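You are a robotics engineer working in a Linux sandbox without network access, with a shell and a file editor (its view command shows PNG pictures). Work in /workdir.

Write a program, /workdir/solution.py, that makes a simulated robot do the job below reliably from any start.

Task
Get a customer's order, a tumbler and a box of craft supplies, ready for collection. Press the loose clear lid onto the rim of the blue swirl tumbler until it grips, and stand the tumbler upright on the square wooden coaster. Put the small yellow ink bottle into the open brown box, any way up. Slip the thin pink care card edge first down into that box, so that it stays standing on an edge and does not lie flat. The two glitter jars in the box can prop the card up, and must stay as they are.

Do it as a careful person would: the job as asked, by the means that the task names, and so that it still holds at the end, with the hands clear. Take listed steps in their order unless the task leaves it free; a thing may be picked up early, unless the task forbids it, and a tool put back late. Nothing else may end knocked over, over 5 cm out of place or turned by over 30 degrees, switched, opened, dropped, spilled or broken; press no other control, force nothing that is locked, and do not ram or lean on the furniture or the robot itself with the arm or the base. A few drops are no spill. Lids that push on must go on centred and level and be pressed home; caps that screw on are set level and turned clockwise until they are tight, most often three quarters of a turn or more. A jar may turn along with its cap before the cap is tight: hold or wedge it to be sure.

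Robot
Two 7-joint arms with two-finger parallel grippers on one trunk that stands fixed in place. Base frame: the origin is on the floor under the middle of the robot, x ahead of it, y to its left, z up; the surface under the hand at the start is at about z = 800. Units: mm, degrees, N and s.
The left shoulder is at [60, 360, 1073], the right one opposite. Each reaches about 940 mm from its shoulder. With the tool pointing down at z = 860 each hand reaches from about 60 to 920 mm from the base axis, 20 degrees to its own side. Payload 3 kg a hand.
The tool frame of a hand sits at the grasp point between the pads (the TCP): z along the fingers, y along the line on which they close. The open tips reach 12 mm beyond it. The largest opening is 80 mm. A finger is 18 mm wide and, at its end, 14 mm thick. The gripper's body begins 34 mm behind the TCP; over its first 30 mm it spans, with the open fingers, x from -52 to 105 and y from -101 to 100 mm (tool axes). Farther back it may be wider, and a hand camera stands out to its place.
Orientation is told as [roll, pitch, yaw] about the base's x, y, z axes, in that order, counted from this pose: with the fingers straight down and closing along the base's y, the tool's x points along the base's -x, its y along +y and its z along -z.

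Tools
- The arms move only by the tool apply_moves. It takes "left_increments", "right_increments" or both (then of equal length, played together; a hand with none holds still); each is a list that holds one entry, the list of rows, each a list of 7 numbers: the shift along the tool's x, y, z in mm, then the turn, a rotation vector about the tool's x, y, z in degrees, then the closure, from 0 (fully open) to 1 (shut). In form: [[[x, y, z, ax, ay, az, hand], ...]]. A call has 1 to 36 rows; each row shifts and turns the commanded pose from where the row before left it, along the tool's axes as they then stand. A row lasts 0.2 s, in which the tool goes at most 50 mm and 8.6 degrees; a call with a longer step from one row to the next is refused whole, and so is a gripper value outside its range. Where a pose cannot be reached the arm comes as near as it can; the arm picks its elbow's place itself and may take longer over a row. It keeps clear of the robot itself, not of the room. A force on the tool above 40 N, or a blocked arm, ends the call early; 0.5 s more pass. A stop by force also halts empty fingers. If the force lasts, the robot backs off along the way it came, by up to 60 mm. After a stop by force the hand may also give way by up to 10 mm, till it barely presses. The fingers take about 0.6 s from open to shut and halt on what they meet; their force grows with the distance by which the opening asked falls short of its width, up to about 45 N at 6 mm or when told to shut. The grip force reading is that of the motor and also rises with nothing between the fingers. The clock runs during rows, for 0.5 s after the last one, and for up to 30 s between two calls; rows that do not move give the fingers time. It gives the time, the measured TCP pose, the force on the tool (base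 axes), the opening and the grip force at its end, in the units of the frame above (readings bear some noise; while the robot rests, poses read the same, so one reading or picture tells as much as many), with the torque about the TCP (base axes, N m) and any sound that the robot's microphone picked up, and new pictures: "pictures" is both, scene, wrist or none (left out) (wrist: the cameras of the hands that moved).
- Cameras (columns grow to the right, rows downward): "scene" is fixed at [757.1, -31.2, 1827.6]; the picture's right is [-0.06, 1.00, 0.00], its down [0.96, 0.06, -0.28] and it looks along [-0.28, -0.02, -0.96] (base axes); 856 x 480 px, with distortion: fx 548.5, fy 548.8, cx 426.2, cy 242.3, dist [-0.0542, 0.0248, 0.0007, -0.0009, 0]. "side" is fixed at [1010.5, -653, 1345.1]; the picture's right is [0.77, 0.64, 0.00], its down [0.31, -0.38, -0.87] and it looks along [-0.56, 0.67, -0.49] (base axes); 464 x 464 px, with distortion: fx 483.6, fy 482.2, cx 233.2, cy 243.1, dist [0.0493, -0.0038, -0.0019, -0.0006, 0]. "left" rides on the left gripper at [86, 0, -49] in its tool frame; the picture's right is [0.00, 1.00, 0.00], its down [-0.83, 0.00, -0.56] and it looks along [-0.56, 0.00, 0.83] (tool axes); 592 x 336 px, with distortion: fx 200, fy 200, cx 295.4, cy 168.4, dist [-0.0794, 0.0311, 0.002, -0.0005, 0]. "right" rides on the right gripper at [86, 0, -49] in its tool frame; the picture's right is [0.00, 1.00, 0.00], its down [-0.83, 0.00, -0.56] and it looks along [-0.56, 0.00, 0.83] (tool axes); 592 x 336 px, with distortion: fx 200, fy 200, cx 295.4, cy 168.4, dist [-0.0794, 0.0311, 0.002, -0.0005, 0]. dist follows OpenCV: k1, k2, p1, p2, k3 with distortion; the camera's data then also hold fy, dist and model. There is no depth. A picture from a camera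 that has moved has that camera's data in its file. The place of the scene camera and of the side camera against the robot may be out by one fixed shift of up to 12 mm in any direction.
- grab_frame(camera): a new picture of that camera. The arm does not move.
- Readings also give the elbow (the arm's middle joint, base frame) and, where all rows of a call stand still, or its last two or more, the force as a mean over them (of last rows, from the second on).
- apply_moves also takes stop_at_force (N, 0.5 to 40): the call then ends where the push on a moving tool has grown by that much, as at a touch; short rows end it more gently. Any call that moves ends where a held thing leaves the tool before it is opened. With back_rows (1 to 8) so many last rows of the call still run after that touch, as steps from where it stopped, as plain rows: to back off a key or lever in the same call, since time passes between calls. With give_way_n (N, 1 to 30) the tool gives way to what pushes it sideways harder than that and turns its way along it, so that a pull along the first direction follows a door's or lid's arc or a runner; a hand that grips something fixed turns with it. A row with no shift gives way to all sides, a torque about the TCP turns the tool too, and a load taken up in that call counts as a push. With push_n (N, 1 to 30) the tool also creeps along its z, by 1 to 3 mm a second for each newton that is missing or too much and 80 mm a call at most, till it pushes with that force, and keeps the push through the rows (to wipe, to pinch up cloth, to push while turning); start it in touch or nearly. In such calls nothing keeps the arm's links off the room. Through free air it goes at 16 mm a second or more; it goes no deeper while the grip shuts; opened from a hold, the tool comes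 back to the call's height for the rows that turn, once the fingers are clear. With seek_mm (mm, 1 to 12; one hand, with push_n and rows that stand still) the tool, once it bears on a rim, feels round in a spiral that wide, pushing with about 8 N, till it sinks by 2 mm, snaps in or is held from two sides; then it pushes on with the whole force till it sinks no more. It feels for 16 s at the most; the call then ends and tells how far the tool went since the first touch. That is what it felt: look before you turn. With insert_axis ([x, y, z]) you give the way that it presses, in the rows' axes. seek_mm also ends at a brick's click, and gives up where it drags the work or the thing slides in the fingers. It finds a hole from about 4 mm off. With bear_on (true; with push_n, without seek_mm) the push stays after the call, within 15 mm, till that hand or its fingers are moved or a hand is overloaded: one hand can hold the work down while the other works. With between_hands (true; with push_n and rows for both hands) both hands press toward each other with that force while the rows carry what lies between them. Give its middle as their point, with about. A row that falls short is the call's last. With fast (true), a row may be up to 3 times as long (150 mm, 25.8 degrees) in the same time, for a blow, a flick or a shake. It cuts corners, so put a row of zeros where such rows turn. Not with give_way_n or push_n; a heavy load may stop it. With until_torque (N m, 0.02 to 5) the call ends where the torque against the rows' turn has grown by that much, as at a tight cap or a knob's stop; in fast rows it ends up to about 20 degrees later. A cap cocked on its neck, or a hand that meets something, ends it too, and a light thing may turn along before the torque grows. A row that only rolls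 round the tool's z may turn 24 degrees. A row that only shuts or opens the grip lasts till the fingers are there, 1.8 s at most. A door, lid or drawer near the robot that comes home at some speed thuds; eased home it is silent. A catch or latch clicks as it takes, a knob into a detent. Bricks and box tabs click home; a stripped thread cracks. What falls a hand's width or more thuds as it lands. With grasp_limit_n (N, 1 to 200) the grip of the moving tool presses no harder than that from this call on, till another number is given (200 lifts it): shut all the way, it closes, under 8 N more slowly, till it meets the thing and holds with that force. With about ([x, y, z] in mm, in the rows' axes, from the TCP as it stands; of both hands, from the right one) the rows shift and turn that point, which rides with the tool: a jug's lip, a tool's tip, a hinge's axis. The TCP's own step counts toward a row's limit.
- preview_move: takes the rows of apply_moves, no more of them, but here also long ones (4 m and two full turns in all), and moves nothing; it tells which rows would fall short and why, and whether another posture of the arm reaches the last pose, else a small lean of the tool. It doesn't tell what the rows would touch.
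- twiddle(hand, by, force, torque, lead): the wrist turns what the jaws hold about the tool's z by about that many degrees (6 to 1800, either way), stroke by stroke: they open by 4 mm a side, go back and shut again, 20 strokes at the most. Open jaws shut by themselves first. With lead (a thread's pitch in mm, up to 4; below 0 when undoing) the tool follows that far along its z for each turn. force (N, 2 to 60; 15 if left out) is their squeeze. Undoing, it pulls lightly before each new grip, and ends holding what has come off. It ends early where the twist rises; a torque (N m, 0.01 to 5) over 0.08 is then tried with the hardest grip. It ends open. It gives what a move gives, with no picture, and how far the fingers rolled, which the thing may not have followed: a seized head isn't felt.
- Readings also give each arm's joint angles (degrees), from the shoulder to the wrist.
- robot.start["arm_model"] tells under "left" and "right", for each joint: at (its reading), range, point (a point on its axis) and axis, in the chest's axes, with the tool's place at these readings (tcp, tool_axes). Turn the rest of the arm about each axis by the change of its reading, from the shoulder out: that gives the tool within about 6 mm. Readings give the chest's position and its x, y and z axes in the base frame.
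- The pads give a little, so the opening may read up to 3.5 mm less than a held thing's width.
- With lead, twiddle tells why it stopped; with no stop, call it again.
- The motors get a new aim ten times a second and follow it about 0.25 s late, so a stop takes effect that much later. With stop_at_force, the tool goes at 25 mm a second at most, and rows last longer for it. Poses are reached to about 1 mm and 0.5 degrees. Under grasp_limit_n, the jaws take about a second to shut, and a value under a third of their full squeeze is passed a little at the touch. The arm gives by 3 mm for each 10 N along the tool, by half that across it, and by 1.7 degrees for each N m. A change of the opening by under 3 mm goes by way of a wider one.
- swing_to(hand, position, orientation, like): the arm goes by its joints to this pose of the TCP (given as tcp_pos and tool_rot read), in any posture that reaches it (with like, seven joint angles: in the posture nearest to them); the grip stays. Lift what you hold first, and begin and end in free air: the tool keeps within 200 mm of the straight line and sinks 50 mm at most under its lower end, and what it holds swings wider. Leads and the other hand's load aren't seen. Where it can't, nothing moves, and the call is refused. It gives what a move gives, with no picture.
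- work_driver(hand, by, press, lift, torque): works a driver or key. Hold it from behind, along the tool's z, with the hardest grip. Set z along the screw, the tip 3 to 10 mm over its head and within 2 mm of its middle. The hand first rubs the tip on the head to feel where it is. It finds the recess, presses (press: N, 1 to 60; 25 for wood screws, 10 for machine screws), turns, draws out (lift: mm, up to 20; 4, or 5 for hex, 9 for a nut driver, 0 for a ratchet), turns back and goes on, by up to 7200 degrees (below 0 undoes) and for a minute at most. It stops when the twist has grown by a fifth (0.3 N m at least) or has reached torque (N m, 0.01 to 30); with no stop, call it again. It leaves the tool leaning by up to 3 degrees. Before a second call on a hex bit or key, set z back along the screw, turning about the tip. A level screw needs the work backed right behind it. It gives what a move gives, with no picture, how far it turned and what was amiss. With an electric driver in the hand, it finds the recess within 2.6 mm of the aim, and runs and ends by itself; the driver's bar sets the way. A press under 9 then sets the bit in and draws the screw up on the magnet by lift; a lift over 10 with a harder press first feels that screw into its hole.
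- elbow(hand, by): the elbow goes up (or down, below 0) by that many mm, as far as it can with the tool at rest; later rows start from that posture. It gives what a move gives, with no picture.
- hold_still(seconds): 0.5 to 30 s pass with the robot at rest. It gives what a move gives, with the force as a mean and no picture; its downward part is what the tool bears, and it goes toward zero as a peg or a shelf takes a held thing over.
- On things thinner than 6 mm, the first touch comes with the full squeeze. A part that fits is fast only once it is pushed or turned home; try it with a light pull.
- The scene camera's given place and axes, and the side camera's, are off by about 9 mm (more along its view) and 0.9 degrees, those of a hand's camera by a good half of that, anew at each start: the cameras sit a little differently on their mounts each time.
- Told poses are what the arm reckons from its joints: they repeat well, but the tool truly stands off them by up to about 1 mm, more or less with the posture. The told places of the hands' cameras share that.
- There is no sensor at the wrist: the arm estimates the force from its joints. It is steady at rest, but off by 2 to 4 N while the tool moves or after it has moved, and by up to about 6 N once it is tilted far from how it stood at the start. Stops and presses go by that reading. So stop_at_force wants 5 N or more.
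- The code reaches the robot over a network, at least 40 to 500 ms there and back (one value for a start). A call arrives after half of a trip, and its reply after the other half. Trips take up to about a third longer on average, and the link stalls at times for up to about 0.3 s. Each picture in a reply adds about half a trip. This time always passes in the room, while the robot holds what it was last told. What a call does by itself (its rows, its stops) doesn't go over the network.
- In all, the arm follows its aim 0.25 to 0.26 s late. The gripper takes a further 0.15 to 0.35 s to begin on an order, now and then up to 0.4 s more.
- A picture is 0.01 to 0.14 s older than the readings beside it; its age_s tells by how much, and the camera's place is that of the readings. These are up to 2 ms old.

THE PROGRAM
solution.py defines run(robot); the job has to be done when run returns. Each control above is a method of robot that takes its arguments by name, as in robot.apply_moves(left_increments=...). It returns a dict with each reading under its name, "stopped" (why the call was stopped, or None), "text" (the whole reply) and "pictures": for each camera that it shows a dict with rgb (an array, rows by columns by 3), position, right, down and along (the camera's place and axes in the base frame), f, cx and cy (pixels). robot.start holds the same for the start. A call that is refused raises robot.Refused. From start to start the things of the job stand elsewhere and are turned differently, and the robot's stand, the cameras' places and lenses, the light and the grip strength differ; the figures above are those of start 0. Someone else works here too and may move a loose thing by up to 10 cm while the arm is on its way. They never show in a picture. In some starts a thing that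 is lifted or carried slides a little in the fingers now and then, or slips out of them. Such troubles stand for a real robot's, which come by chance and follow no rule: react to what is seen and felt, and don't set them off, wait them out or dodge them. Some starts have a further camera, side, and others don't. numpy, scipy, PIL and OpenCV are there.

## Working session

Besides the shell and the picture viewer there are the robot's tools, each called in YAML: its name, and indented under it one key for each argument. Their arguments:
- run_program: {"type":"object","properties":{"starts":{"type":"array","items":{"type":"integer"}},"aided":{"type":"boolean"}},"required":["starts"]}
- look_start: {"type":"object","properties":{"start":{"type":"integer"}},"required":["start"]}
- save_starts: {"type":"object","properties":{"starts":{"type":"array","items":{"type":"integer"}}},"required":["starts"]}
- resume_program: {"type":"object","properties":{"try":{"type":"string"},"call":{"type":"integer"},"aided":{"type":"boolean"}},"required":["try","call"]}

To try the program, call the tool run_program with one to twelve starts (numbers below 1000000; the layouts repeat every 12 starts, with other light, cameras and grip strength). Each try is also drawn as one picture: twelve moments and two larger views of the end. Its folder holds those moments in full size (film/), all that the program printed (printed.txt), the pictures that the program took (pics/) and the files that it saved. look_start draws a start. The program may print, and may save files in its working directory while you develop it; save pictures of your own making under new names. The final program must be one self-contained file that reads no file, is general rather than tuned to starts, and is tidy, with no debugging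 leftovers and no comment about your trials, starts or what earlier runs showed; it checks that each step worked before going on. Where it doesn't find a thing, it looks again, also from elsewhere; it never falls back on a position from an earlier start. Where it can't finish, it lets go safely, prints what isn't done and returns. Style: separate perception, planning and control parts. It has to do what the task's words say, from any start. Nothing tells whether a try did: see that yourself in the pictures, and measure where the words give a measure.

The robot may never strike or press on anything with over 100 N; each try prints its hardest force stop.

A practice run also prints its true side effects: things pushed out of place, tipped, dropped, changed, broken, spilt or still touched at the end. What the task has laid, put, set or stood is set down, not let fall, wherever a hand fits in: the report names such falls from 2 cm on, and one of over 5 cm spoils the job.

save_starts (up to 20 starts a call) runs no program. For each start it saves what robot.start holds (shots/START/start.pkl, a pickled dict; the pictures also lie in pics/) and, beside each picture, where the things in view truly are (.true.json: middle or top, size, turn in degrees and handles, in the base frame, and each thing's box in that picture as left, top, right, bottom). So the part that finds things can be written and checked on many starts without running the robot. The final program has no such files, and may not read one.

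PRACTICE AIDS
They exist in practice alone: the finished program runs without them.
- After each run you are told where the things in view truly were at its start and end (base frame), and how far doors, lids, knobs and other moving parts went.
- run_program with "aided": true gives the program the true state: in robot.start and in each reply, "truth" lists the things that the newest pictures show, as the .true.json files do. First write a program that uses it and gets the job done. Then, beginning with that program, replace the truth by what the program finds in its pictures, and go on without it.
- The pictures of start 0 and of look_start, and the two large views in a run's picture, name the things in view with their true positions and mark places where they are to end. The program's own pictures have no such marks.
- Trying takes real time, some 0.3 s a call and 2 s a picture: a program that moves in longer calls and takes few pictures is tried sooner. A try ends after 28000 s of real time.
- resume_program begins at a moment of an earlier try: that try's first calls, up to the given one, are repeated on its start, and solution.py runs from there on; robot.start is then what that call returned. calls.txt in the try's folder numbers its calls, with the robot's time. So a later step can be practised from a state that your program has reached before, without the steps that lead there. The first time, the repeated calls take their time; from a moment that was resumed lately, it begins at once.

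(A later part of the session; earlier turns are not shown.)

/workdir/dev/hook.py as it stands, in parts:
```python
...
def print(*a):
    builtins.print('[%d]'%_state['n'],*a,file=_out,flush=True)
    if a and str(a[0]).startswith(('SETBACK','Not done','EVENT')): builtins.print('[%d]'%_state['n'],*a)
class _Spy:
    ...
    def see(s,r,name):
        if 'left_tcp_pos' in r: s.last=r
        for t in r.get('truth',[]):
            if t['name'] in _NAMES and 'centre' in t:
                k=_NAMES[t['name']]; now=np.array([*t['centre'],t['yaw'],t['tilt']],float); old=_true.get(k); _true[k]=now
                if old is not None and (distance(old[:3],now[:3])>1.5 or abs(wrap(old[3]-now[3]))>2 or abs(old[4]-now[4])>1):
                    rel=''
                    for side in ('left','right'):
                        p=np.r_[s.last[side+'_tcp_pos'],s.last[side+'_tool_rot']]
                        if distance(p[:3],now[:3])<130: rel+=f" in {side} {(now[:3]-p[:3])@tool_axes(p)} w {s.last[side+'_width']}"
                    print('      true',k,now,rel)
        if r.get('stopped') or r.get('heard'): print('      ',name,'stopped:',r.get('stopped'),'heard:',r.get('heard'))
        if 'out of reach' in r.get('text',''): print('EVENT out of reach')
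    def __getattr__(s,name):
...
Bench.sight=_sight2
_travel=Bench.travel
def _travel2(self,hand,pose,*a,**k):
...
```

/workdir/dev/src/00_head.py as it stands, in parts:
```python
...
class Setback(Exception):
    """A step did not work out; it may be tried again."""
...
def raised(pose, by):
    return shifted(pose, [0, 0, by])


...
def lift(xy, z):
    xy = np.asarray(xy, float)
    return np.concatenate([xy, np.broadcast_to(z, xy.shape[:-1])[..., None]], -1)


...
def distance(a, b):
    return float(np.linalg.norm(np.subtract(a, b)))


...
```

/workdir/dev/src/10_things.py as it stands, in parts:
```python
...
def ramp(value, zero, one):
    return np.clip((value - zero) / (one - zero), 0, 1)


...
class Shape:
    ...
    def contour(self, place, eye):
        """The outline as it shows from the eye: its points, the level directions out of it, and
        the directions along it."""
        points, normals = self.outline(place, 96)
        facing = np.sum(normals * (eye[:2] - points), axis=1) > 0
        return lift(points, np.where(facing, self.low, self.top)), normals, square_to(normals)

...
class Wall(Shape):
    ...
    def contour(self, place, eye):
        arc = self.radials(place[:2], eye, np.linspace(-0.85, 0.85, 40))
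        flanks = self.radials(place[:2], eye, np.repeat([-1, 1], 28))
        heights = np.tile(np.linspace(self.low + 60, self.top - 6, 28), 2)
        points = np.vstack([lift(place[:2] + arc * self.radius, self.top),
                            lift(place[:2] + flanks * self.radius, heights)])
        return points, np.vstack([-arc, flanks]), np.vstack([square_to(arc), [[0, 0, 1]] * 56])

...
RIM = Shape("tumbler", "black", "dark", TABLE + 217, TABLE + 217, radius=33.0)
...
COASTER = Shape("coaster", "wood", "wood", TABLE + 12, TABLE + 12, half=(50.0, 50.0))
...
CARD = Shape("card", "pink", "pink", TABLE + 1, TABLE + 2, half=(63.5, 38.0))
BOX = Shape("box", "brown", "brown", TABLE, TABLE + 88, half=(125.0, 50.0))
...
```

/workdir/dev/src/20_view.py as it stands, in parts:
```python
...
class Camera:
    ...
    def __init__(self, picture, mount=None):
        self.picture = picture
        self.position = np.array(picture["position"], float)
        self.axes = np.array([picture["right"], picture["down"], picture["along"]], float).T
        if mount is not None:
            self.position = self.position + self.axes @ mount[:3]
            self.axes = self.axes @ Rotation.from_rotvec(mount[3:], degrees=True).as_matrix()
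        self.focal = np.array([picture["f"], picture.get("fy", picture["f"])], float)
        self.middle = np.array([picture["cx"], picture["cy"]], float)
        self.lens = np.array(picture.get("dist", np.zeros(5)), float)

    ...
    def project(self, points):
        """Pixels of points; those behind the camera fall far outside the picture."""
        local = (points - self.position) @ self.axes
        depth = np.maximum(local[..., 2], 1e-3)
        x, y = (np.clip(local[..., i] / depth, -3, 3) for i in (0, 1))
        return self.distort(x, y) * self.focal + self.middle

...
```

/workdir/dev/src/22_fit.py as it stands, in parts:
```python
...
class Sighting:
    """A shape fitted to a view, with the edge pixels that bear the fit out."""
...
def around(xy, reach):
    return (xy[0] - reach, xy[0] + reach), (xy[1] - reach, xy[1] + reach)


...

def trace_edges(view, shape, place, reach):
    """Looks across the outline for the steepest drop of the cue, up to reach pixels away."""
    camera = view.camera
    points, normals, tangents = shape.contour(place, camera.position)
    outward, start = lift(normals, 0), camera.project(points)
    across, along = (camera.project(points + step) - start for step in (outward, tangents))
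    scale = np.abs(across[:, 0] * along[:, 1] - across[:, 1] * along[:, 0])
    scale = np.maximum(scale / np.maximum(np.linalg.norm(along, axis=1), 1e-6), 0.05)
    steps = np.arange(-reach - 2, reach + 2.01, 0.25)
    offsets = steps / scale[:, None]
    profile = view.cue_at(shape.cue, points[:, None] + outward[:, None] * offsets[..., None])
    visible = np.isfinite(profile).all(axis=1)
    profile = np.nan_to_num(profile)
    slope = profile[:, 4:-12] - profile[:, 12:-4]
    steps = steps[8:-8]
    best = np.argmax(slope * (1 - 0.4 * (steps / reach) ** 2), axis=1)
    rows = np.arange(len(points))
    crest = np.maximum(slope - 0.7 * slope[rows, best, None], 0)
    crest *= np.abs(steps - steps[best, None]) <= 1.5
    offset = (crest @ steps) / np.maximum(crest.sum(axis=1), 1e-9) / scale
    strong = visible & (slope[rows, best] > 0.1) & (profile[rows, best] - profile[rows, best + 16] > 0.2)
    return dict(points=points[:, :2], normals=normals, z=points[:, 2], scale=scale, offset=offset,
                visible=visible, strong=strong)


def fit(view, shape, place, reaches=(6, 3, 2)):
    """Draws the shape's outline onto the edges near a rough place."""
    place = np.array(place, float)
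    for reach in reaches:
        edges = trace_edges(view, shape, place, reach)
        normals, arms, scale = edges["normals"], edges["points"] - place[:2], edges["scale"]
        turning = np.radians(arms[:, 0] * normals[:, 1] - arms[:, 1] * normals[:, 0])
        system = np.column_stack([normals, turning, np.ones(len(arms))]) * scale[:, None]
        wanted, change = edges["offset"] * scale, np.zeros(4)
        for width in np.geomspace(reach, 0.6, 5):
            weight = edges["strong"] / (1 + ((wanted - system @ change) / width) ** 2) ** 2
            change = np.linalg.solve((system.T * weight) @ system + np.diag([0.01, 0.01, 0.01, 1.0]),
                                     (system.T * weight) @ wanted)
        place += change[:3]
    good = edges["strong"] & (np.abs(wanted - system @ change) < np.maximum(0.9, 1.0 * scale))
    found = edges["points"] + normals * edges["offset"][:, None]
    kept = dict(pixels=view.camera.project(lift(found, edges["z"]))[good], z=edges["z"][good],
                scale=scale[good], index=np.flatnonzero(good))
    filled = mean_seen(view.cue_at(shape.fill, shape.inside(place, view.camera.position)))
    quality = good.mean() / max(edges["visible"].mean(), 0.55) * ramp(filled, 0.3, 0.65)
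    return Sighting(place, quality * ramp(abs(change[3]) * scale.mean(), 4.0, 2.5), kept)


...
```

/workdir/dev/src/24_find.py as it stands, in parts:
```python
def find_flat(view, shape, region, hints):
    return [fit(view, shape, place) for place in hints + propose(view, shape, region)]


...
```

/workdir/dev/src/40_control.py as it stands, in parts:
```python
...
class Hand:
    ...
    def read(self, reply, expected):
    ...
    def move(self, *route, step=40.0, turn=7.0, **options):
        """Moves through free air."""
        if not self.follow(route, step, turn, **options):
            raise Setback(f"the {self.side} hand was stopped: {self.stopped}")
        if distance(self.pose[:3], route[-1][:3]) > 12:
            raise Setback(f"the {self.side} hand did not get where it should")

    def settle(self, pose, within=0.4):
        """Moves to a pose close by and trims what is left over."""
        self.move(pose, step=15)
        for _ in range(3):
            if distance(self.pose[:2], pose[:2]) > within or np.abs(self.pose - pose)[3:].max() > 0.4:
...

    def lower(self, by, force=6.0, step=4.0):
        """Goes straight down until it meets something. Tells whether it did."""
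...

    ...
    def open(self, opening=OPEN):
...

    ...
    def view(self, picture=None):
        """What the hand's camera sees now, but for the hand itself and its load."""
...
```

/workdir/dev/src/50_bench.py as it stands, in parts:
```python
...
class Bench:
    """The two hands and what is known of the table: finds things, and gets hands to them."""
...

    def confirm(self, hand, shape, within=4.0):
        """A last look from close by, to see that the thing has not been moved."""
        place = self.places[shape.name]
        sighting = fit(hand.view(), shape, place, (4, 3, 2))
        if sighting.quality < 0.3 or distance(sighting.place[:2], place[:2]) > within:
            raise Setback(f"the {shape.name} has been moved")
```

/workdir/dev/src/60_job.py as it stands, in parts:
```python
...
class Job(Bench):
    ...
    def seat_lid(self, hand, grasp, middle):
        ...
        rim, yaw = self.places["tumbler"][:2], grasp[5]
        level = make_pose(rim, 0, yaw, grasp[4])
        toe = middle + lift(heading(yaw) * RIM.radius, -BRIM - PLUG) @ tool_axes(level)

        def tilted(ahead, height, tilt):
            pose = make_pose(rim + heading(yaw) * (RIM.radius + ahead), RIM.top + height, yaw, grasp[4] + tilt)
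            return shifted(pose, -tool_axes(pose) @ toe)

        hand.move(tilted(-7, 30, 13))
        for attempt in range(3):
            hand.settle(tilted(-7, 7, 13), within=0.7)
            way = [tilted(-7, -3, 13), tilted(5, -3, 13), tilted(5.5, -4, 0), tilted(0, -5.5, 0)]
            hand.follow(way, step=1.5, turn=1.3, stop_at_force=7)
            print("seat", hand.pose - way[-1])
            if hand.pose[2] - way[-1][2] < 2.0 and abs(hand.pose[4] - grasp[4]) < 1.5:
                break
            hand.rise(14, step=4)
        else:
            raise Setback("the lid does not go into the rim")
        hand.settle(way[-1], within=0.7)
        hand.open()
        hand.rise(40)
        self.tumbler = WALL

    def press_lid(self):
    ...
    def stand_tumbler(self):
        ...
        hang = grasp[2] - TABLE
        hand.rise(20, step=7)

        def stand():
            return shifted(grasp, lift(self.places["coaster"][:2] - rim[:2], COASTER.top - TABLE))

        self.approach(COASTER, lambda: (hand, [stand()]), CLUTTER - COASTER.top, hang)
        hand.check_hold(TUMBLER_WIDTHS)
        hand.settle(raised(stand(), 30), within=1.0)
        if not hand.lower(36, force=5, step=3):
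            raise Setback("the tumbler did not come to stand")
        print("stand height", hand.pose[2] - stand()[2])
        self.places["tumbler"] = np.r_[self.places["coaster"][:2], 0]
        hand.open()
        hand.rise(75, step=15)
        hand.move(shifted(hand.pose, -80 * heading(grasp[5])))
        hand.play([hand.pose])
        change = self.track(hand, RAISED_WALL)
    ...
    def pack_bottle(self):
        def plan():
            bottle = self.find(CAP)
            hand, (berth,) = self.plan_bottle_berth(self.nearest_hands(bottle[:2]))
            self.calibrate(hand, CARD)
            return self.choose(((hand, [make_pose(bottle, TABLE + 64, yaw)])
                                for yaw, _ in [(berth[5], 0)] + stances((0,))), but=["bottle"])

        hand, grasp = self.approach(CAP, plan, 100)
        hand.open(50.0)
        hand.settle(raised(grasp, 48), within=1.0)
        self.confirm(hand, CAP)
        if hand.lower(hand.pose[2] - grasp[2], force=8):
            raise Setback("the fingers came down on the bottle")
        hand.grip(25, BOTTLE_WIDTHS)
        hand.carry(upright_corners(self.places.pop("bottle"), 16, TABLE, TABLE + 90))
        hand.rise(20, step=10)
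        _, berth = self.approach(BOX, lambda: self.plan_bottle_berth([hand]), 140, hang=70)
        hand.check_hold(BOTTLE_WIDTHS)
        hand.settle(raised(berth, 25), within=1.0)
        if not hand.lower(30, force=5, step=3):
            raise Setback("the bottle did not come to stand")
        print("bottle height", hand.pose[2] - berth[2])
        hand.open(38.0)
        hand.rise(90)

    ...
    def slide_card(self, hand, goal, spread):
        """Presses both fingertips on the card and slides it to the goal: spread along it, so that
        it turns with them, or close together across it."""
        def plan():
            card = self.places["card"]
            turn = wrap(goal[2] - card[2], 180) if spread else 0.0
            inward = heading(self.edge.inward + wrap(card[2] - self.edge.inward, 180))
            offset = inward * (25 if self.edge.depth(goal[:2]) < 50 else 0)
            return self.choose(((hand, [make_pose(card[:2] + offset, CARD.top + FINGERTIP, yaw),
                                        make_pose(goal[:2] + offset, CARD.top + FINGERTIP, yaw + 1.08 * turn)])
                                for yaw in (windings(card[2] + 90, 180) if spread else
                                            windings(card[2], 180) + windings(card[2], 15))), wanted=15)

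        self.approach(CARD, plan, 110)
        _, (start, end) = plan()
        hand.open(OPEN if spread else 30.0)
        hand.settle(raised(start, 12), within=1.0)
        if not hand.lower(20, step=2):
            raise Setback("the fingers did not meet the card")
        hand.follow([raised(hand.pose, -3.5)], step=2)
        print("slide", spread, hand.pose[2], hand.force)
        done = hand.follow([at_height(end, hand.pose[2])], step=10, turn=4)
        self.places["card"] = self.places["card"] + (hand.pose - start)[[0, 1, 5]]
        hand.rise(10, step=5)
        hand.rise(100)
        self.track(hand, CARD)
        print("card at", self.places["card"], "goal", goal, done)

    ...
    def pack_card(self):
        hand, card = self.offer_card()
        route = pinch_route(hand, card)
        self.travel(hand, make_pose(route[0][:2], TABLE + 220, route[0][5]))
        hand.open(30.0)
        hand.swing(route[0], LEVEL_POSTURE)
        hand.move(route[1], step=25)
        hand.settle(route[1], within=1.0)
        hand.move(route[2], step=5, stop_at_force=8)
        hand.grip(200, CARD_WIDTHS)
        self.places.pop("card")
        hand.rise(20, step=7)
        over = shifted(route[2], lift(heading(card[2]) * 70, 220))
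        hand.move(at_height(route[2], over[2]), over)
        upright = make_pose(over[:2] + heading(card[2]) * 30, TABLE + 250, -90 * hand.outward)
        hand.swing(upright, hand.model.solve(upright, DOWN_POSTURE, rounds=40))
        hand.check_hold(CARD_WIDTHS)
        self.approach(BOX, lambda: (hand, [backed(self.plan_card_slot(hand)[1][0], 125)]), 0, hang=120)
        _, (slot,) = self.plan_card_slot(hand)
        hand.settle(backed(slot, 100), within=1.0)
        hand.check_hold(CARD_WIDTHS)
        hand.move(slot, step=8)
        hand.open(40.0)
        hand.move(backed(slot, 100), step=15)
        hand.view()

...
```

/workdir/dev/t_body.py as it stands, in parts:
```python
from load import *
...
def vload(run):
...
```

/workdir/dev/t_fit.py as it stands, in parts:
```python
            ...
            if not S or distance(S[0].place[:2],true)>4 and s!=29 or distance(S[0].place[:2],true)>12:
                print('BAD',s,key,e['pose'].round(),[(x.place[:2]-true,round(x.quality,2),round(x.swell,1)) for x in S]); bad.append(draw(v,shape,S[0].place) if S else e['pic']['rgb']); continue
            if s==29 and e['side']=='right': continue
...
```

View /workdir/dev/m.png

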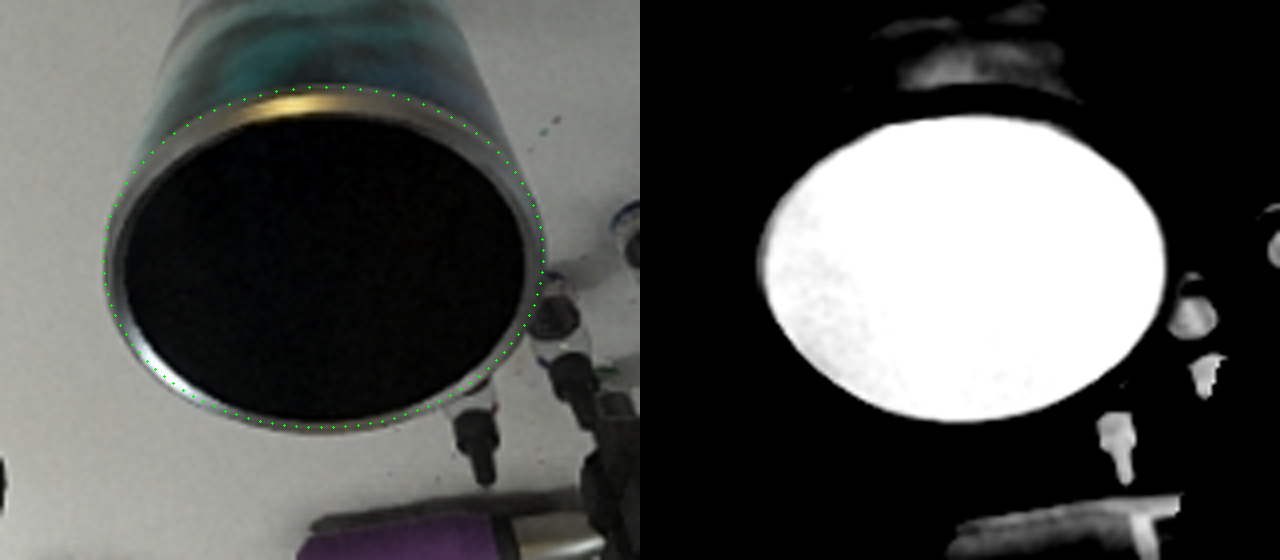

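```bash
cd /workdir/dev; python - <<'E'
s=open('src/22_fit.py').read()
s=s.replace('''def trace_edges(view, shape, place, reach):
    """Looks across the outline for the steepest drop of the cue, up to reach pixels away."""
    camera = view.camera
    points, normals, tangents = shape.contour(place, camera.position)
    outward, start = lift(normals, 0), camera.project(points)
''','''def trace_edges(view, shape, place, swell, reach):
    """Looks for the steepest drop of the cue across the outline, widened by swell mm, up to
    reach pixels away."""
    camera = view.camera
    points, normals, tangents = shape.contour(place, camera.position)
    outward = lift(normals, 0)
    points = points + outward * swell
    start = camera.project(points)
''')
s=s.replace('''    place = np.array(place, float)
    for reach in reaches:
        edges = trace_edges(view, shape, place, reach)''','''    place, swell = np.array(place, float), 0.0
    for reach in reaches:
        edges = trace_edges(view, shape, place, swell, reach)''')
s=s.replace('''                                     (system.T * weight) @ wanted)
        place += change[:3]''','''                                     (system.T * weight) @ wanted - [0, 0, 0, swell])
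        place, swell = place + change[:3], swell + change[3]''')
s=s.replace("quality * ramp(abs(change[3]) * scale.mean(), 4.0, 2.5)","quality * ramp(abs(swell) / view.slack(place, shape.top, scale.mean()), 1.6, 1.0)")
s=s.replace("quality * ramp(abs(swell) / view.slack(place, shape.top, scale.mean()), 1.6, 1.0)","quality * ramp(abs(swell) / leeway, 1.6, 1.0)")
s=s.replace('''    return Sighting(place, quality''','''    zoom = view.camera.doubt / max(view.camera.position[2] - shape.top, 30)
    leeway = 2.5 / scale.mean() + zoom * (shape.radius + np.mean(shape.half))
    return Sighting(place, quality''')
open('src/22_fit.py','w').write(s)
s=open('src/20_view.py').read()
s=s.replace('''        if mount is not None:
''','''        self.doubt = 9.0 if mount is None else 1.0  # how far off its place may be
        if mount is not None:
''')
open('src/20_view.py','w').write(s)
s=open('src/60_job.py').read()
s=s.replace('''        hand.settle(raised(start, 12), within=1.0)
''','''        hand.settle(raised(start, 12), within=1.0)
        self.confirm(hand, CARD)
''')
s=s.replace('''        hand.settle(way[-1], within=0.7)
''','''        hand.settle(way[-1], within=0.7)
        if not hand.lower(6, force=5, step=1):
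            raise Setback("the tumbler is not under the lid")
        print("seated", hand.pose - way[-1], hand.sounds)
''')
s=s.replace('''        hand.move(tilted(-7, 30, 13))
''','''        hand.move(tilted(-7, 20, 13))
        self.confirm(hand, RIM, 999)
''')
s=s.replace('''        hand.settle(raised(stand(), 30), within=1.0)
''','''        hand.settle(raised(stand(), 15), within=1.0)
        self.confirm(hand, COASTER, 999)
''').replace("hand.lower(36, force=5, step=3)","hand.lower(21, force=5, step=3)")
s=s.replace('''        print("bottle height", hand.pose[2] - berth[2])
''','''        print("bottle height", hand.pose[2] - berth[2])
        self.confirm(hand, BOX, 999)
''')
s=s.replace('''        hand.move(slot, step=8)
''','''        hand.move(slot, step=8)
        self.confirm(hand, BOX, 999)
''')
open('src/60_job.py','w').write(s)
s=open('src/50_bench.py').read()
s=s.replace('''        sighting = fit(hand.view(), shape, place, (4, 3, 2))
        if sighting.quality < 0.3 or distance(sighting.place[:2], place[:2]) > within:''','''        sighting = self.refit(hand.view(), shape)
        if within < 900 and (sighting.quality < 0.3 or distance(sighting.place[:2], place[:2]) > within):''')
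s=s.replace('''    def confirm(''','''    def refit(self, view, shape):
        return fit(view, shape, self.places[shape.name], (4, 3, 2))

    def confirm(''')
open('src/50_bench.py','w').write(s)
s=open('hook.py').read()
s=s.replace('''_travel=Bench.travel''','''_refit=Bench.refit
def _refit2(self,view,shape):
    last=self.places[shape.name].copy(); r=_refit(self,view,shape); t=_true.get(shape.name)
    print('   refit',shape.name,r.place-last, 'q %.2f'%r.quality,'err',None if t is None else r.place[:2]-t[:2])
    p=dict(view.camera.picture); p['png']=cv2.imencode('.png',p.pop('rgb'))[1]
    _views.append(dict(n=_state['n'],shape=shape.name,refit=True,pic=p,last=last,true=dict(_true),clear=cv2.imencode('.png',view.clear)[1],position=view.camera.position,axes=view.camera.axes))
    return r
Bench.refit=_refit2
_travel=Bench.travel''')
s=s.replace('''                    print('      true',k,now,rel)
''','''                    print('      true',k,now,rel)
                    if distance(old[:2],now[:2])>25 and abs(old[2]-now[2])<2 and all(distance(s.last[side+'_tcp_pos'],now[:3])>40 and s.last[side+'_width']>75 or s.last[side+'_tcp_pos'][2]>now[2]+20 and s.last[side+'_width']>25 and k!='tumbler' for side in ('left','right')): print('EVENT moved',k,old,now,rel)
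''')
s=s.replace('''        if 'out of reach' in''','''        if r.get('heard') not in (None,'snap') or 'leaves' in str(r.get('stopped')) or 'left the' in str(r.get('stopped')): print('EVENT',r.get('heard'),r.get('stopped'))
        if 'out of reach' in''')
open('hook.py','w').write(s)
E
python - <<'E'
from t_body import *
e,v=list(vload('021_start34'))[2]
for s in find_flat(v,RIM,around(e['last'],130),[e['last']])[:3]: print(s.place,s.quality)
E
sed -i 's/,round(x.swell,1)//; s/x.swell/0/' t_fit.py; python t_fit.py | cut -c1-170; ./build.sh
```

```text
[ 533.13 -369.6     0.  ] 1.0
[ 533.13 -369.6    -0.  ] 1.0
[ 421.27 -428.12    0.  ] 0.0
BAD 21 lid [490. -49. 891.   0.   0. 135.] [(array([ 7.83, -1.38]), np.float64(0.26)), (array([-116.06,  -30.03]), np.float64(0.0)), (array([-114.83,  -11.49]), np.float6
BAD 22 lid [540. -50. 856.  -0.   0.  -0.] [(array([-3.98,  2.94]), np.float64(0.5)), (array([71.46, 58.83]), np.float64(0.16)), (array([-20.18, -93.96]), np.float64(0.0)
BAD 24 lid [591. -99. 856.   0.   0. -45.] [(array([-9.13,  8.83]), np.float64(0.39)), (array([  -4.2, -105.3]), np.float64(0.0)), (array([   0.55, -116.93]), np.float64(
BAD 24 lid [ 591. -100.  855.    0.   -0.  135.] [(array([ 7.46, -6.08]), np.float64(0.23)), (array([   0.11, -115.49]), np.float64(0.0)), (array([124.22,  99.32]), np.fl
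BAD 27 lid [ 539. -150.  855.   -0.    0.  135.] [(array([7.99, 1.03]), np.float64(0.56)), (array([  34.02, -105.92]), np.float64(0.24)), (array([   2.  , -126.37]), np.f
BAD 28 lid [540. -50. 890.   0.   0. 135.] [(array([ 7.97, -3.86]), np.float64(0.67)), (array([89.21,  6.6 ]), np.float64(0.4)), (array([99.77, 10.29]), np.float64(0.18))
BAD 30 lid [ 540. -100.  889.    0.    0.  135.] [(array([ 7.1 , -1.46]), np.float64(0.41)), (array([125.22,  37.9 ]), np.float64(0.0)), (array([-116.72,  -22.45]), np.fl
BAD 31 lid [ 590. -150.  856.   -0.    0.    0.] [(array([-5.58,  1.36]), np.float64(0.47)), (array([79.97,  3.28]), np.float64(0.15)), (array([132.52,   4.63]), np.float
('bottle', 920) 20 bias [-0.79 -0.05] sd [0.59 0.47] q [0.73 0.79] swell [0. 0. 0.] other 0.0
('bottle', 960) 30 bias [-0.65 -0.02] sd [0.5  0.55] q [0.75 0.82] swell [0. 0. 0.] other 0.0
('bottle', 1000) 10 bias [-0.44  0.18] sd [0.58 0.38] q [0.74 0.77] swell [0. 0. 0.] other 0.0
('bottle', 1080) 6 bias [ 1.1  -0.16] sd [0.54 0.67] q [0.93 0.95] swell [0. 0. 0.] other 0.0
('bottle', 1090) 4 bias [0.64 0.12] sd [0.29 0.64] q [0.95 0.97] swell [0. 0. 0.] other 0.0
('box', 960) 16 bias [-1.4  -0.02] sd [0.97 0.61] q [0.8  0.91] swell [0. 0. 0.] other 0.0
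('box', 1050) 8 bias [-1.65 -0.14] sd [1.07 0.48] q [0.96 1.  ] swell [0. 0. 0.] other 0.0
('box', 1080) 3 bias [-0.33 -0.05] sd [0.57 0.76] q [1. 1.] swell [0. 0. 0.] other 0.0
('box', 1090) 5 bias [-0.47 -0.01] sd [0.46 0.75] q [1. 1.] swell [0. 0. 0.] other 0.0
('card', 880) 10 bias [0.14 0.02] sd [0.45 0.56] q [1. 1.] swell [0. 0. 0.] other 0.37
('card', 960) 40 bias [-0.02 -0.01] sd [0.55 0.55] q [0.83 1.  ] swell [0. 0. 0.] other 0.42
('card', 1080) 5 bias [-0.1  -0.13] sd [0.33 0.52] q [1. 1.] swell [0. 0. 0.] other 0.36
('card', 1090) 5 bias [0.37 0.11] sd [0.53 0.6 ] q [1. 1.] swell [0. 0. 0.] other 0.44
('coaster', 950) 18 bias [-0.68 -0.13] sd [0.54 0.64] q [0.95 1.  ] swell [0. 0. 0.] other 0.4
('coaster', 1080) 2 bias [ 0.06 -0.08] sd [0.94 0.29] q [1. 1.] swell [0. 0. 0.] other 0.0
('coaster', 1090) 16 bias [-0.57 -0.3 ] sd [0.66 0.82] q [0.94 1.  ] swell [0. 0. 0.] other 0.41
('jar', 960) 16 bias [1.06 0.54] sd [1.63 0.87] q [0.51 0.78] swell [0. 0. 0.] other 0.0
('jar', 1050) 8 bias [0.24 0.08] sd [0.76 0.47] q [0.95 1.  ] swell [0. 0. 0.] other 0.0
('jar', 1080) 3 bias [1.1  0.14] sd [0.64 0.71] q [0.9  0.96] swell [0. 0. 0.] other 0.0
('jar', 1090) 5 bias [1.11 0.26] sd [0.5  0.74] q [0.8 0.9] swell [0. 0. 0.] other 0.0
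('lid', 860) 11 bias [0.37 0.07] sd [0.75 0.43] q [0.72 0.89] swell [0. 0. 0.] other 0.48
('lid', 890) 13 bias [ 0.26 -0.2 ] sd [0.89 0.49] q [0.74 0.91] swell [0. 0. 0.] other 0.35
('lid', 950) 16 bias [ 0.31 -0.07] sd [0.58 0.5 ] q [0.73 0.87] swell [0. 0. 0.] other 0.42
('lid', 1080) 2 bias [ 0.84 -0.29] sd [0.33 0.23] q [0.76 0.82] swell [0. 0. 0.] other 0.38
('lid', 1090) 16 bias [0.54 0.24] sd [1.07 0.8 ] q [0.68 0.91] swell [0. 0. 0.] other 0.45
('tumbler', 1060) 36 bias [-0.06  0.03] sd [0.49 0.46] q [0.92 1.  ] swell [0. 0. 0.] other 0.38
('tumbler', 1110) 9 bias [-0.11 -0.17] sd [0.46 0.4 ] q [0.99 1.  ] swell [0. 0. 0.] other 0.37
('tumbler', 1150) 9 bias [-0.2   0.14] sd [0.37 0.47] q [0.9  0.99] swell [0. 0. 0.] other 0.0
1439 solution.py
```

run_program:
  starts: [34,36,38,39,41,42,43,44]
  aided: true

```text
start 34: the program ran to its end; ended at 427 s after 288 calls; force stops 0; side effects: none; picture: runs/022_start34/film.png
truly, at the start (base frame, mm): blue swirl tumbler middle [540.0, -373.0, 908.0], turned -26.0 degrees; wooden coaster middle [547.0, -171.0, 806.0], turned 93.0 degrees; yellow ink bottle middle [620.0, 290.0, 843.0], turned 0.0 degrees; packing box middle [700.0, 50.0, 844.0], turned -90.0 degrees; care card middle [552.0, 122.0, 801.0], turned -45.0 degrees; gift carton top [700.0, 50.0, 804.0], turned -90.0 degrees; ink bottle cap middle [620.0, 290.0, 873.0], turned 0.0 degrees; lid middle [700.0, 95.0, 887.0], turned -90.0 degrees; lid middle [700.0, 5.0, 887.0], turned -90.0 degrees; ink bottle cap middle [761.0, -301.0, 873.0], turned -71.0 degrees; ink bottle cap middle [761.0, -358.0, 873.0], turned -70.0 degrees; glitter jar middle [700.0, 95.0, 847.0], turned -90.0 degrees; ink bottle cap middle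 [765.0, -246.0, 873.0], turned -86.0 degrees; ink bottle cap middle [763.0, -419.0, 873.0], turned -89.0 degrees
truly, at the end (base frame, mm): blue swirl tumbler middle [547.0, -170.0, 920.0], turned -26.0 degrees; wooden coaster middle [547.0, -171.0, 806.0], turned 93.0 degrees; yellow ink bottle middle [702.0, 142.0, 847.0], turned -180.0 degrees; packing box middle [700.0, 50.0, 844.0], turned -90.0 degrees; care card middle [676.0, 49.0, 865.0], turned 179.0 degrees; gift carton top [700.0, 50.0, 804.0], turned -90.0 degrees; tumbler lid middle [547.0, -171.0, 1030.0], turned -90.0 degrees
truly, parts that move: drive socket turns from 0 (shut) to 360 (open) degrees: 0 at the start, 0 to 0 on the way, 0 at the end; turner switch turns from -12 (shut) to 12 (open) degrees: -12 at the start, -12 to -12 on the way, -12 at the end
[210] SETBACK pack_card the card will not slide to the table's edge

start 36: the program ran to its end; ended at 14 s after 11 calls; force stops 0; side effects: none; picture: runs/022_start36/film.png
truly, at the start (base frame, mm): blue swirl tumbler middle [591.0, -220.0, 908.0], turned 148.0 degrees; wooden coaster middle [719.0, -238.0, 806.0], turned -3.0 degrees; yellow ink bottle middle [670.0, 240.0, 843.0], turned 0.0 degrees; packing box middle [750.0, 0.0, 844.0], turned -90.0 degrees; care card middle [620.0, -3.0, 801.0], turned -179.0 degrees; gift carton top [750.0, 0.0, 804.0], turned -90.0 degrees; ink bottle cap middle [670.0, 240.0, 873.0], turned 0.0 degrees; lid middle [750.0, 45.0, 887.0], turned -90.0 degrees; tumbler lid middle [590.0, -100.0, 807.0], turned -90.0 degrees; lid middle [750.0, -45.0, 887.0], turned -90.0 degrees; glitter jar middle [750.0, 45.0, 847.0], turned -90.0 degrees
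truly, at the end (base frame, mm): blue swirl tumbler middle [591.0, -220.0, 908.0], turned 148.0 degrees; wooden coaster middle [719.0, -238.0, 806.0], turned -3.0 degrees; yellow ink bottle middle [670.0, 240.0, 843.0], turned 0.0 degrees; packing box middle [750.0, 0.0, 844.0], turned -90.0 degrees; care card middle [620.0, -3.0, 801.0], turned -179.0 degrees; gift carton top [750.0, 0.0, 804.0], turned -90.0 degrees
[5] SETBACK close_tumbler no way to reach it was found
[7] SETBACK close_tumbler no way to reach it was found
[9] SETBACK close_tumbler no way to reach it was found

start 38: the program ran to its end; ended at 180 s after 102 calls; force stops 0; side effects: none; picture: runs/022_start38/film.png
truly, at the start (base frame, mm): blue swirl tumbler middle [493.0, -403.0, 908.0], turned 43.0 degrees; wooden coaster middle [544.0, -240.0, 806.0], turned -9.0 degrees; yellow ink bottle middle [620.0, 240.0, 843.0], turned 0.0 degrees; packing box middle [700.0, 0.0, 844.0], turned -90.0 degrees; care card middle [490.0, 187.0, 801.0], turned -97.0 degrees; gift carton top [700.0, 0.0, 804.0], turned -90.0 degrees; lid middle [700.0, 45.0, 887.0], turned -90.0 degrees; ink bottle cap middle [620.0, 240.0, 873.0], turned 0.0 degrees; lid middle [700.0, -45.0, 887.0], turned -90.0 degrees
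truly, at the end (base frame, mm): blue swirl tumbler middle [493.0, -403.0, 908.0], turned 43.0 degrees; wooden coaster middle [544.0, -240.0, 806.0], turned -9.0 degrees; yellow ink bottle middle [620.0, 240.0, 843.0], turned 0.0 degrees; packing box middle [700.0, 0.0, 844.0], turned -90.0 degrees; care card middle [490.0, 187.0, 801.0], turned -97.0 degrees; gift carton top [700.0, 0.0, 804.0], turned -90.0 degrees; tumbler lid middle [493.0, -403.0, 1018.0], turned -82.0 degrees; ink bottle cap middle [765.0, -296.0, 873.0], turned -86.0 degrees; lid middle [700.0, -45.0, 887.0], turned -90.0 degrees; ink bottle cap middle [761.0, -351.0, 873.0], turned -71.0 degrees; white ink bottle middle [765.0, -296.0, 843.0], turned -86.0 degrees; ink bottle cap middle [761.0, -408.0, 873.0], turned -70.0 degrees; ink bottle cap middle [847.0, -323.0, 873.0], turned -89.0 degrees; glitter jar middle [700.0, -45.0, 847.0], turned -90.0 degrees; teal ink bottle middle [761.0, -351.0, 843.0], turned -71.0 degrees; lid middle [700.0, 45.0, 887.0], turned -90.0 degrees
truly, parts that move: turner switch turns from -12 (shut) to 12 (open) degrees: -12 at the start, -12 to -12 on the way, -12 at the end; drive socket turns from 0 (shut) to 360 (open) degrees: 0 at the start, 0 to 0 on the way, 0 at the end
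[52] SETBACK stand_tumbler the tumbler is not where it was thought to be
[76] SETBACK stand_tumbler the tumbler is nowhere to be seen
[100] SETBACK stand_tumbler the tumbler is nowhere to be seen

start 39: the program ran to its end; ended at 224 s after 161 calls; force stops 0; side effects: none; picture: runs/022_start39/film.png
truly, at the start (base frame, mm): blue swirl tumbler middle [546.0, -286.0, 908.0], turned 21.0 degrees; wooden coaster middle [634.0, -449.0, 806.0], turned -140.0 degrees; yellow ink bottle middle [620.0, 190.0, 843.0], turned 0.0 degrees; packing box middle [700.0, -50.0, 844.0], turned -90.0 degrees; care card middle [505.0, 120.0, 801.0], turned 18.0 degrees; gift carton top [700.0, -50.0, 804.0], turned -90.0 degrees; ink bottle cap middle [620.0, 190.0, 873.0], turned 0.0 degrees; lid middle [700.0, -5.0, 887.0], turned -90.0 degrees; glitter jar middle [700.0, -5.0, 847.0], turned -90.0 degrees; lid middle [700.0, -95.0, 887.0], turned -90.0 degrees
truly, at the end (base frame, mm): blue swirl tumbler middle [635.0, -448.0, 920.0], turned 21.0 degrees; wooden coaster middle [634.0, -449.0, 806.0], turned -140.0 degrees; yellow ink bottle middle [698.0, 44.0, 847.0], turned 0.0 degrees; packing box middle [700.0, -50.0, 844.0], turned -90.0 degrees; care card middle [675.0, -50.0, 866.0], turned -180.0 degrees; gift carton top [700.0, -50.0, 804.0], turned -90.0 degrees; tumbler lid middle [635.0, -447.0, 1030.0], turned -90.0 degrees
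truly, parts that move: turner switch turns from -12 (shut) to 12 (open) degrees: -12 at the start, -12 to -12 on the way, -12 at the end; drive socket turns from 0 (shut) to 360 (open) degrees: 0 at the start, 0 to 0 on the way, 0 at the end

start 41: the program ran to its end; ended at 172 s after 100 calls; force stops 0; side effects: ink yellow/cap is still touched; picture: runs/022_start41/film.png
truly, at the start (base frame, mm): blue swirl tumbler middle [620.0, -150.0, 908.0], turned -90.0 degrees; wooden coaster middle [589.0, -285.0, 806.0], turned -29.0 degrees; yellow ink bottle middle [620.0, 290.0, 843.0], turned 0.0 degrees; packing box middle [700.0, 50.0, 844.0], turned -90.0 degrees; care card middle [519.0, 203.0, 801.0], turned 141.0 degrees; gift carton top [700.0, 50.0, 804.0], turned -90.0 degrees; ink bottle cap middle [620.0, 290.0, 873.0], turned 0.0 degrees; lid middle [700.0, 95.0, 887.0], turned -90.0 degrees; lid middle [700.0, 5.0, 887.0], turned -90.0 degrees; tumbler lid middle [540.0, -50.0, 807.0], turned -90.0 degrees; ink bottle cap middle [765.0, -246.0, 873.0], turned -86.0 degrees
truly, at the end (base frame, mm): blue swirl tumbler middle [590.0, -284.0, 920.0], turned -91.0 degrees; wooden coaster middle [589.0, -285.0, 806.0], turned -29.0 degrees; yellow ink bottle middle [706.0, 133.0, 987.0], turned 180.0 degrees; packing box middle [700.0, 50.0, 844.0], turned -90.0 degrees; care card middle [519.0, 203.0, 801.0], turned 141.0 degrees; gift carton top [700.0, 50.0, 804.0], turned -90.0 degrees; ink bottle cap middle [706.0, 133.0, 1017.0], turned 180.0 degrees; lid middle [700.0, 95.0, 887.0], turned -90.0 degrees; glitter jar middle [700.0, 95.0, 847.0], turned -90.0 degrees; lid middle [700.0, 5.0, 887.0], turned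 -90.0 degrees; glitter jar middle [700.0, 5.0, 847.0], turned -90.0 degrees; turner arm middle [900.0, 145.0, 896.0], turned 90.0 degrees; black tumbler middle [900.0, 34.0, 895.0], turned 90.0 degrees; drive socket middle [900.0, 303.0, 896.0], turned to 0.0 degrees (shut 0.0, open 360.0); tumbler lid middle [590.0, -285.0, 1030.0], turned -92.0 degrees; cup turner middle [899.0, 233.0, 869.0], turned -90.0 degrees
truly, parts that move: turner switch turns from -12 (shut) to 12 (open) degrees: -12 at the start, -12 to -12 on the way, -12 at the end; drive socket turns from 0 (shut) to 360 (open) degrees: 0 at the start, 0 to 0 on the way, 0 at the end
[100] SETBACK pack_bottle the box is not where it was thought to be

start 42: the program ran to its end; ended at 271 s after 199 calls; force stops 0; side effects: none; picture: runs/022_start42/film.png
truly, at the start (base frame, mm): blue swirl tumbler middle [499.0, -282.0, 908.0], turned -44.0 degrees; wooden coaster middle [650.0, -321.0, 806.0], turned -19.0 degrees; yellow ink bottle middle [620.0, 240.0, 843.0], turned 0.0 degrees; packing box middle [700.0, 0.0, 844.0], turned -90.0 degrees; care card middle [508.0, 241.0, 801.0], turned 144.0 degrees; gift carton top [700.0, 0.0, 804.0], turned -90.0 degrees; lid middle [700.0, 45.0, 887.0], turned -90.0 degrees; ink bottle cap middle [620.0, 240.0, 873.0], turned 0.0 degrees; lid middle [700.0, -45.0, 887.0], turned -90.0 degrees; glitter jar middle [700.0, 45.0, 847.0], turned -90.0 degrees; ink bottle cap middle [761.0, -351.0, 873.0], turned -71.0 degrees; ink bottle cap middle [765.0, -296.0, 873.0], turned -86.0 degrees; ink bottle cap middle [761.0, -408.0, 873.0], turned -70.0 degrees; glitter jar middle [700.0, -45.0, 847.0], turned -90.0 degrees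; ink bottle cap middle [763.0, -469.0, 873.0], turned -89.0 degrees; tumbler lid middle [540.0, -100.0, 807.0], turned -90.0 degrees
truly, at the end (base frame, mm): blue swirl tumbler middle [650.0, -321.0, 920.0], turned -45.0 degrees; wooden coaster middle [650.0, -321.0, 806.0], turned -18.0 degrees; yellow ink bottle middle [700.0, 93.0, 847.0], turned 90.0 degrees; packing box middle [700.0, 0.0, 844.0], turned -90.0 degrees; care card middle [676.0, 1.0, 866.0], turned 1.0 degrees; gift carton top [700.0, 0.0, 804.0], turned -90.0 degrees; tumbler lid middle [650.0, -321.0, 1030.0], turned -90.0 degrees
truly, parts that move: turner switch turns from -12 (shut) to 12 (open) degrees: -12 at the start, -12 to -12 on the way, -12 at the end; drive socket turns from 0 (shut) to 360 (open) degrees: 0 at the start, 0 to 0 on the way, 0 at the end

start 43: the program ran to its end; ended at 389 s after 217 calls; force stops 0; side effects: none; picture: runs/022_start43/film.png
truly, at the start (base frame, mm): blue swirl tumbler middle [592.0, -340.0, 908.0], turned -3.0 degrees; wooden coaster middle [714.0, -461.0, 806.0], turned -164.0 degrees; yellow ink bottle middle [670.0, 190.0, 843.0], turned 0.0 degrees; packing box middle [750.0, -50.0, 844.0], turned -90.0 degrees; care card middle [552.0, 242.0, 801.0], turned -30.0 degrees; gift carton top [750.0, -50.0, 804.0], turned -90.0 degrees; ink bottle cap middle [670.0, 190.0, 873.0], turned 0.0 degrees; tumbler lid middle [590.0, -150.0, 807.0], turned -90.0 degrees
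truly, at the end (base frame, mm): blue swirl tumbler middle [714.0, -462.0, 920.0], turned 0.0 degrees; wooden coaster middle [714.0, -461.0, 806.0], turned -164.0 degrees; yellow ink bottle middle [751.0, 45.0, 847.0], turned 180.0 degrees; packing box middle [750.0, -50.0, 844.0], turned -90.0 degrees; care card middle [708.0, -52.0, 866.0], turned 0.0 degrees; gift carton top [750.0, -50.0, 804.0], turned -90.0 degrees; tumbler lid middle [715.0, -462.0, 1030.0], turned -87.0 degrees
truly, parts that move: turner switch turns from -12 (shut) to 12 (open) degrees: -12 at the start, -12 to -12 on the way, -12 at the end; drive socket turns from 0 (shut) to 360 (open) degrees: 0 at the start, 0 to 0 on the way, 0 at the end
[111] EVENT moved card [552. 242. 801. -30.   0.] [595. 206. 801. -28.   0.]  in left [-55.1  -9.4  24.6] w 29.4
[112] SETBACK pack_card the card has been moved

start 44: the program ran to its end; ended at 50 s after 35 calls; force stops 0; side effects: none; picture: runs/022_start44/film.png
truly, at the start (base frame, mm): blue swirl tumbler middle [522.0, -212.0, 908.0], turned 38.0 degrees; wooden coaster middle [657.0, -447.0, 806.0], turned -123.0 degrees; yellow ink bottle middle [620.0, 240.0, 843.0], turned 0.0 degrees; packing box middle [700.0, 0.0, 844.0], turned -90.0 degrees; care card middle [513.0, 231.0, 801.0], turned -47.0 degrees; gift carton top [700.0, 0.0, 804.0], turned -90.0 degrees; ink bottle cap middle [620.0, 240.0, 873.0], turned 0.0 degrees; ink bottle cap middle [761.0, -351.0, 873.0], turned -71.0 degrees; ink bottle cap middle [761.0, -408.0, 873.0], turned -70.0 degrees; ink bottle cap middle [765.0, -296.0, 873.0], turned -86.0 degrees; lid middle [700.0, 45.0, 887.0], turned -90.0 degrees; ink bottle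 cap middle [763.0, -469.0, 873.0], turned -89.0 degrees; teal ink bottle middle [761.0, -351.0, 843.0], turned -71.0 degrees; ink bottle cap middle [762.0, -526.0, 873.0], turned -106.0 degrees; blue ink bottle middle [761.0, -408.0, 843.0], turned -70.0 degrees; white ink bottle middle [765.0, -296.0, 843.0], turned -86.0 degrees
truly, at the end (base frame, mm): blue swirl tumbler middle [522.0, -212.0, 908.0], turned 38.0 degrees; wooden coaster middle [657.0, -447.0, 806.0], turned -123.0 degrees; yellow ink bottle middle [620.0, 240.0, 843.0], turned 0.0 degrees; packing box middle [700.0, 0.0, 844.0], turned -90.0 degrees; care card middle [513.0, 231.0, 801.0], turned -47.0 degrees; gift carton top [700.0, 0.0, 804.0], turned -90.0 degrees; tumbler lid middle [543.0, -102.0, 807.0], turned -97.0 degrees; lid middle [700.0, -45.0, 887.0], turned -90.0 degrees; glitter jar middle [700.0, -45.0, 847.0], turned -90.0 degrees; lid middle [700.0, 45.0, 887.0], turned -90.0 degrees; glitter jar middle [700.0, 45.0, 847.0], turned -90.0 degrees; ink bottle cap middle [765.0, -296.0, 873.0], turned -86.0 degrees; white ink bottle middle [765.0, -296.0, 843.0], turned -86.0 degrees; ink bottle cap middle [761.0, -351.0, 873.0], turned -71.0 degrees; ink bottle cap middle [620.0, 240.0, 873.0], turned 0.0 degrees; black tumbler middle [900.0, -15.0, 895.0], turned 90.0 degrees
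[35] EVENT None stopped in row 7 (left hand): the held thing left the tool; the commanded pose is now the measured one
[35] SETBACK close_tumbler the left hand was stopped: stopped in row 7 (left hand): the held thing left the tool; the commanded pose is now the measured one
```

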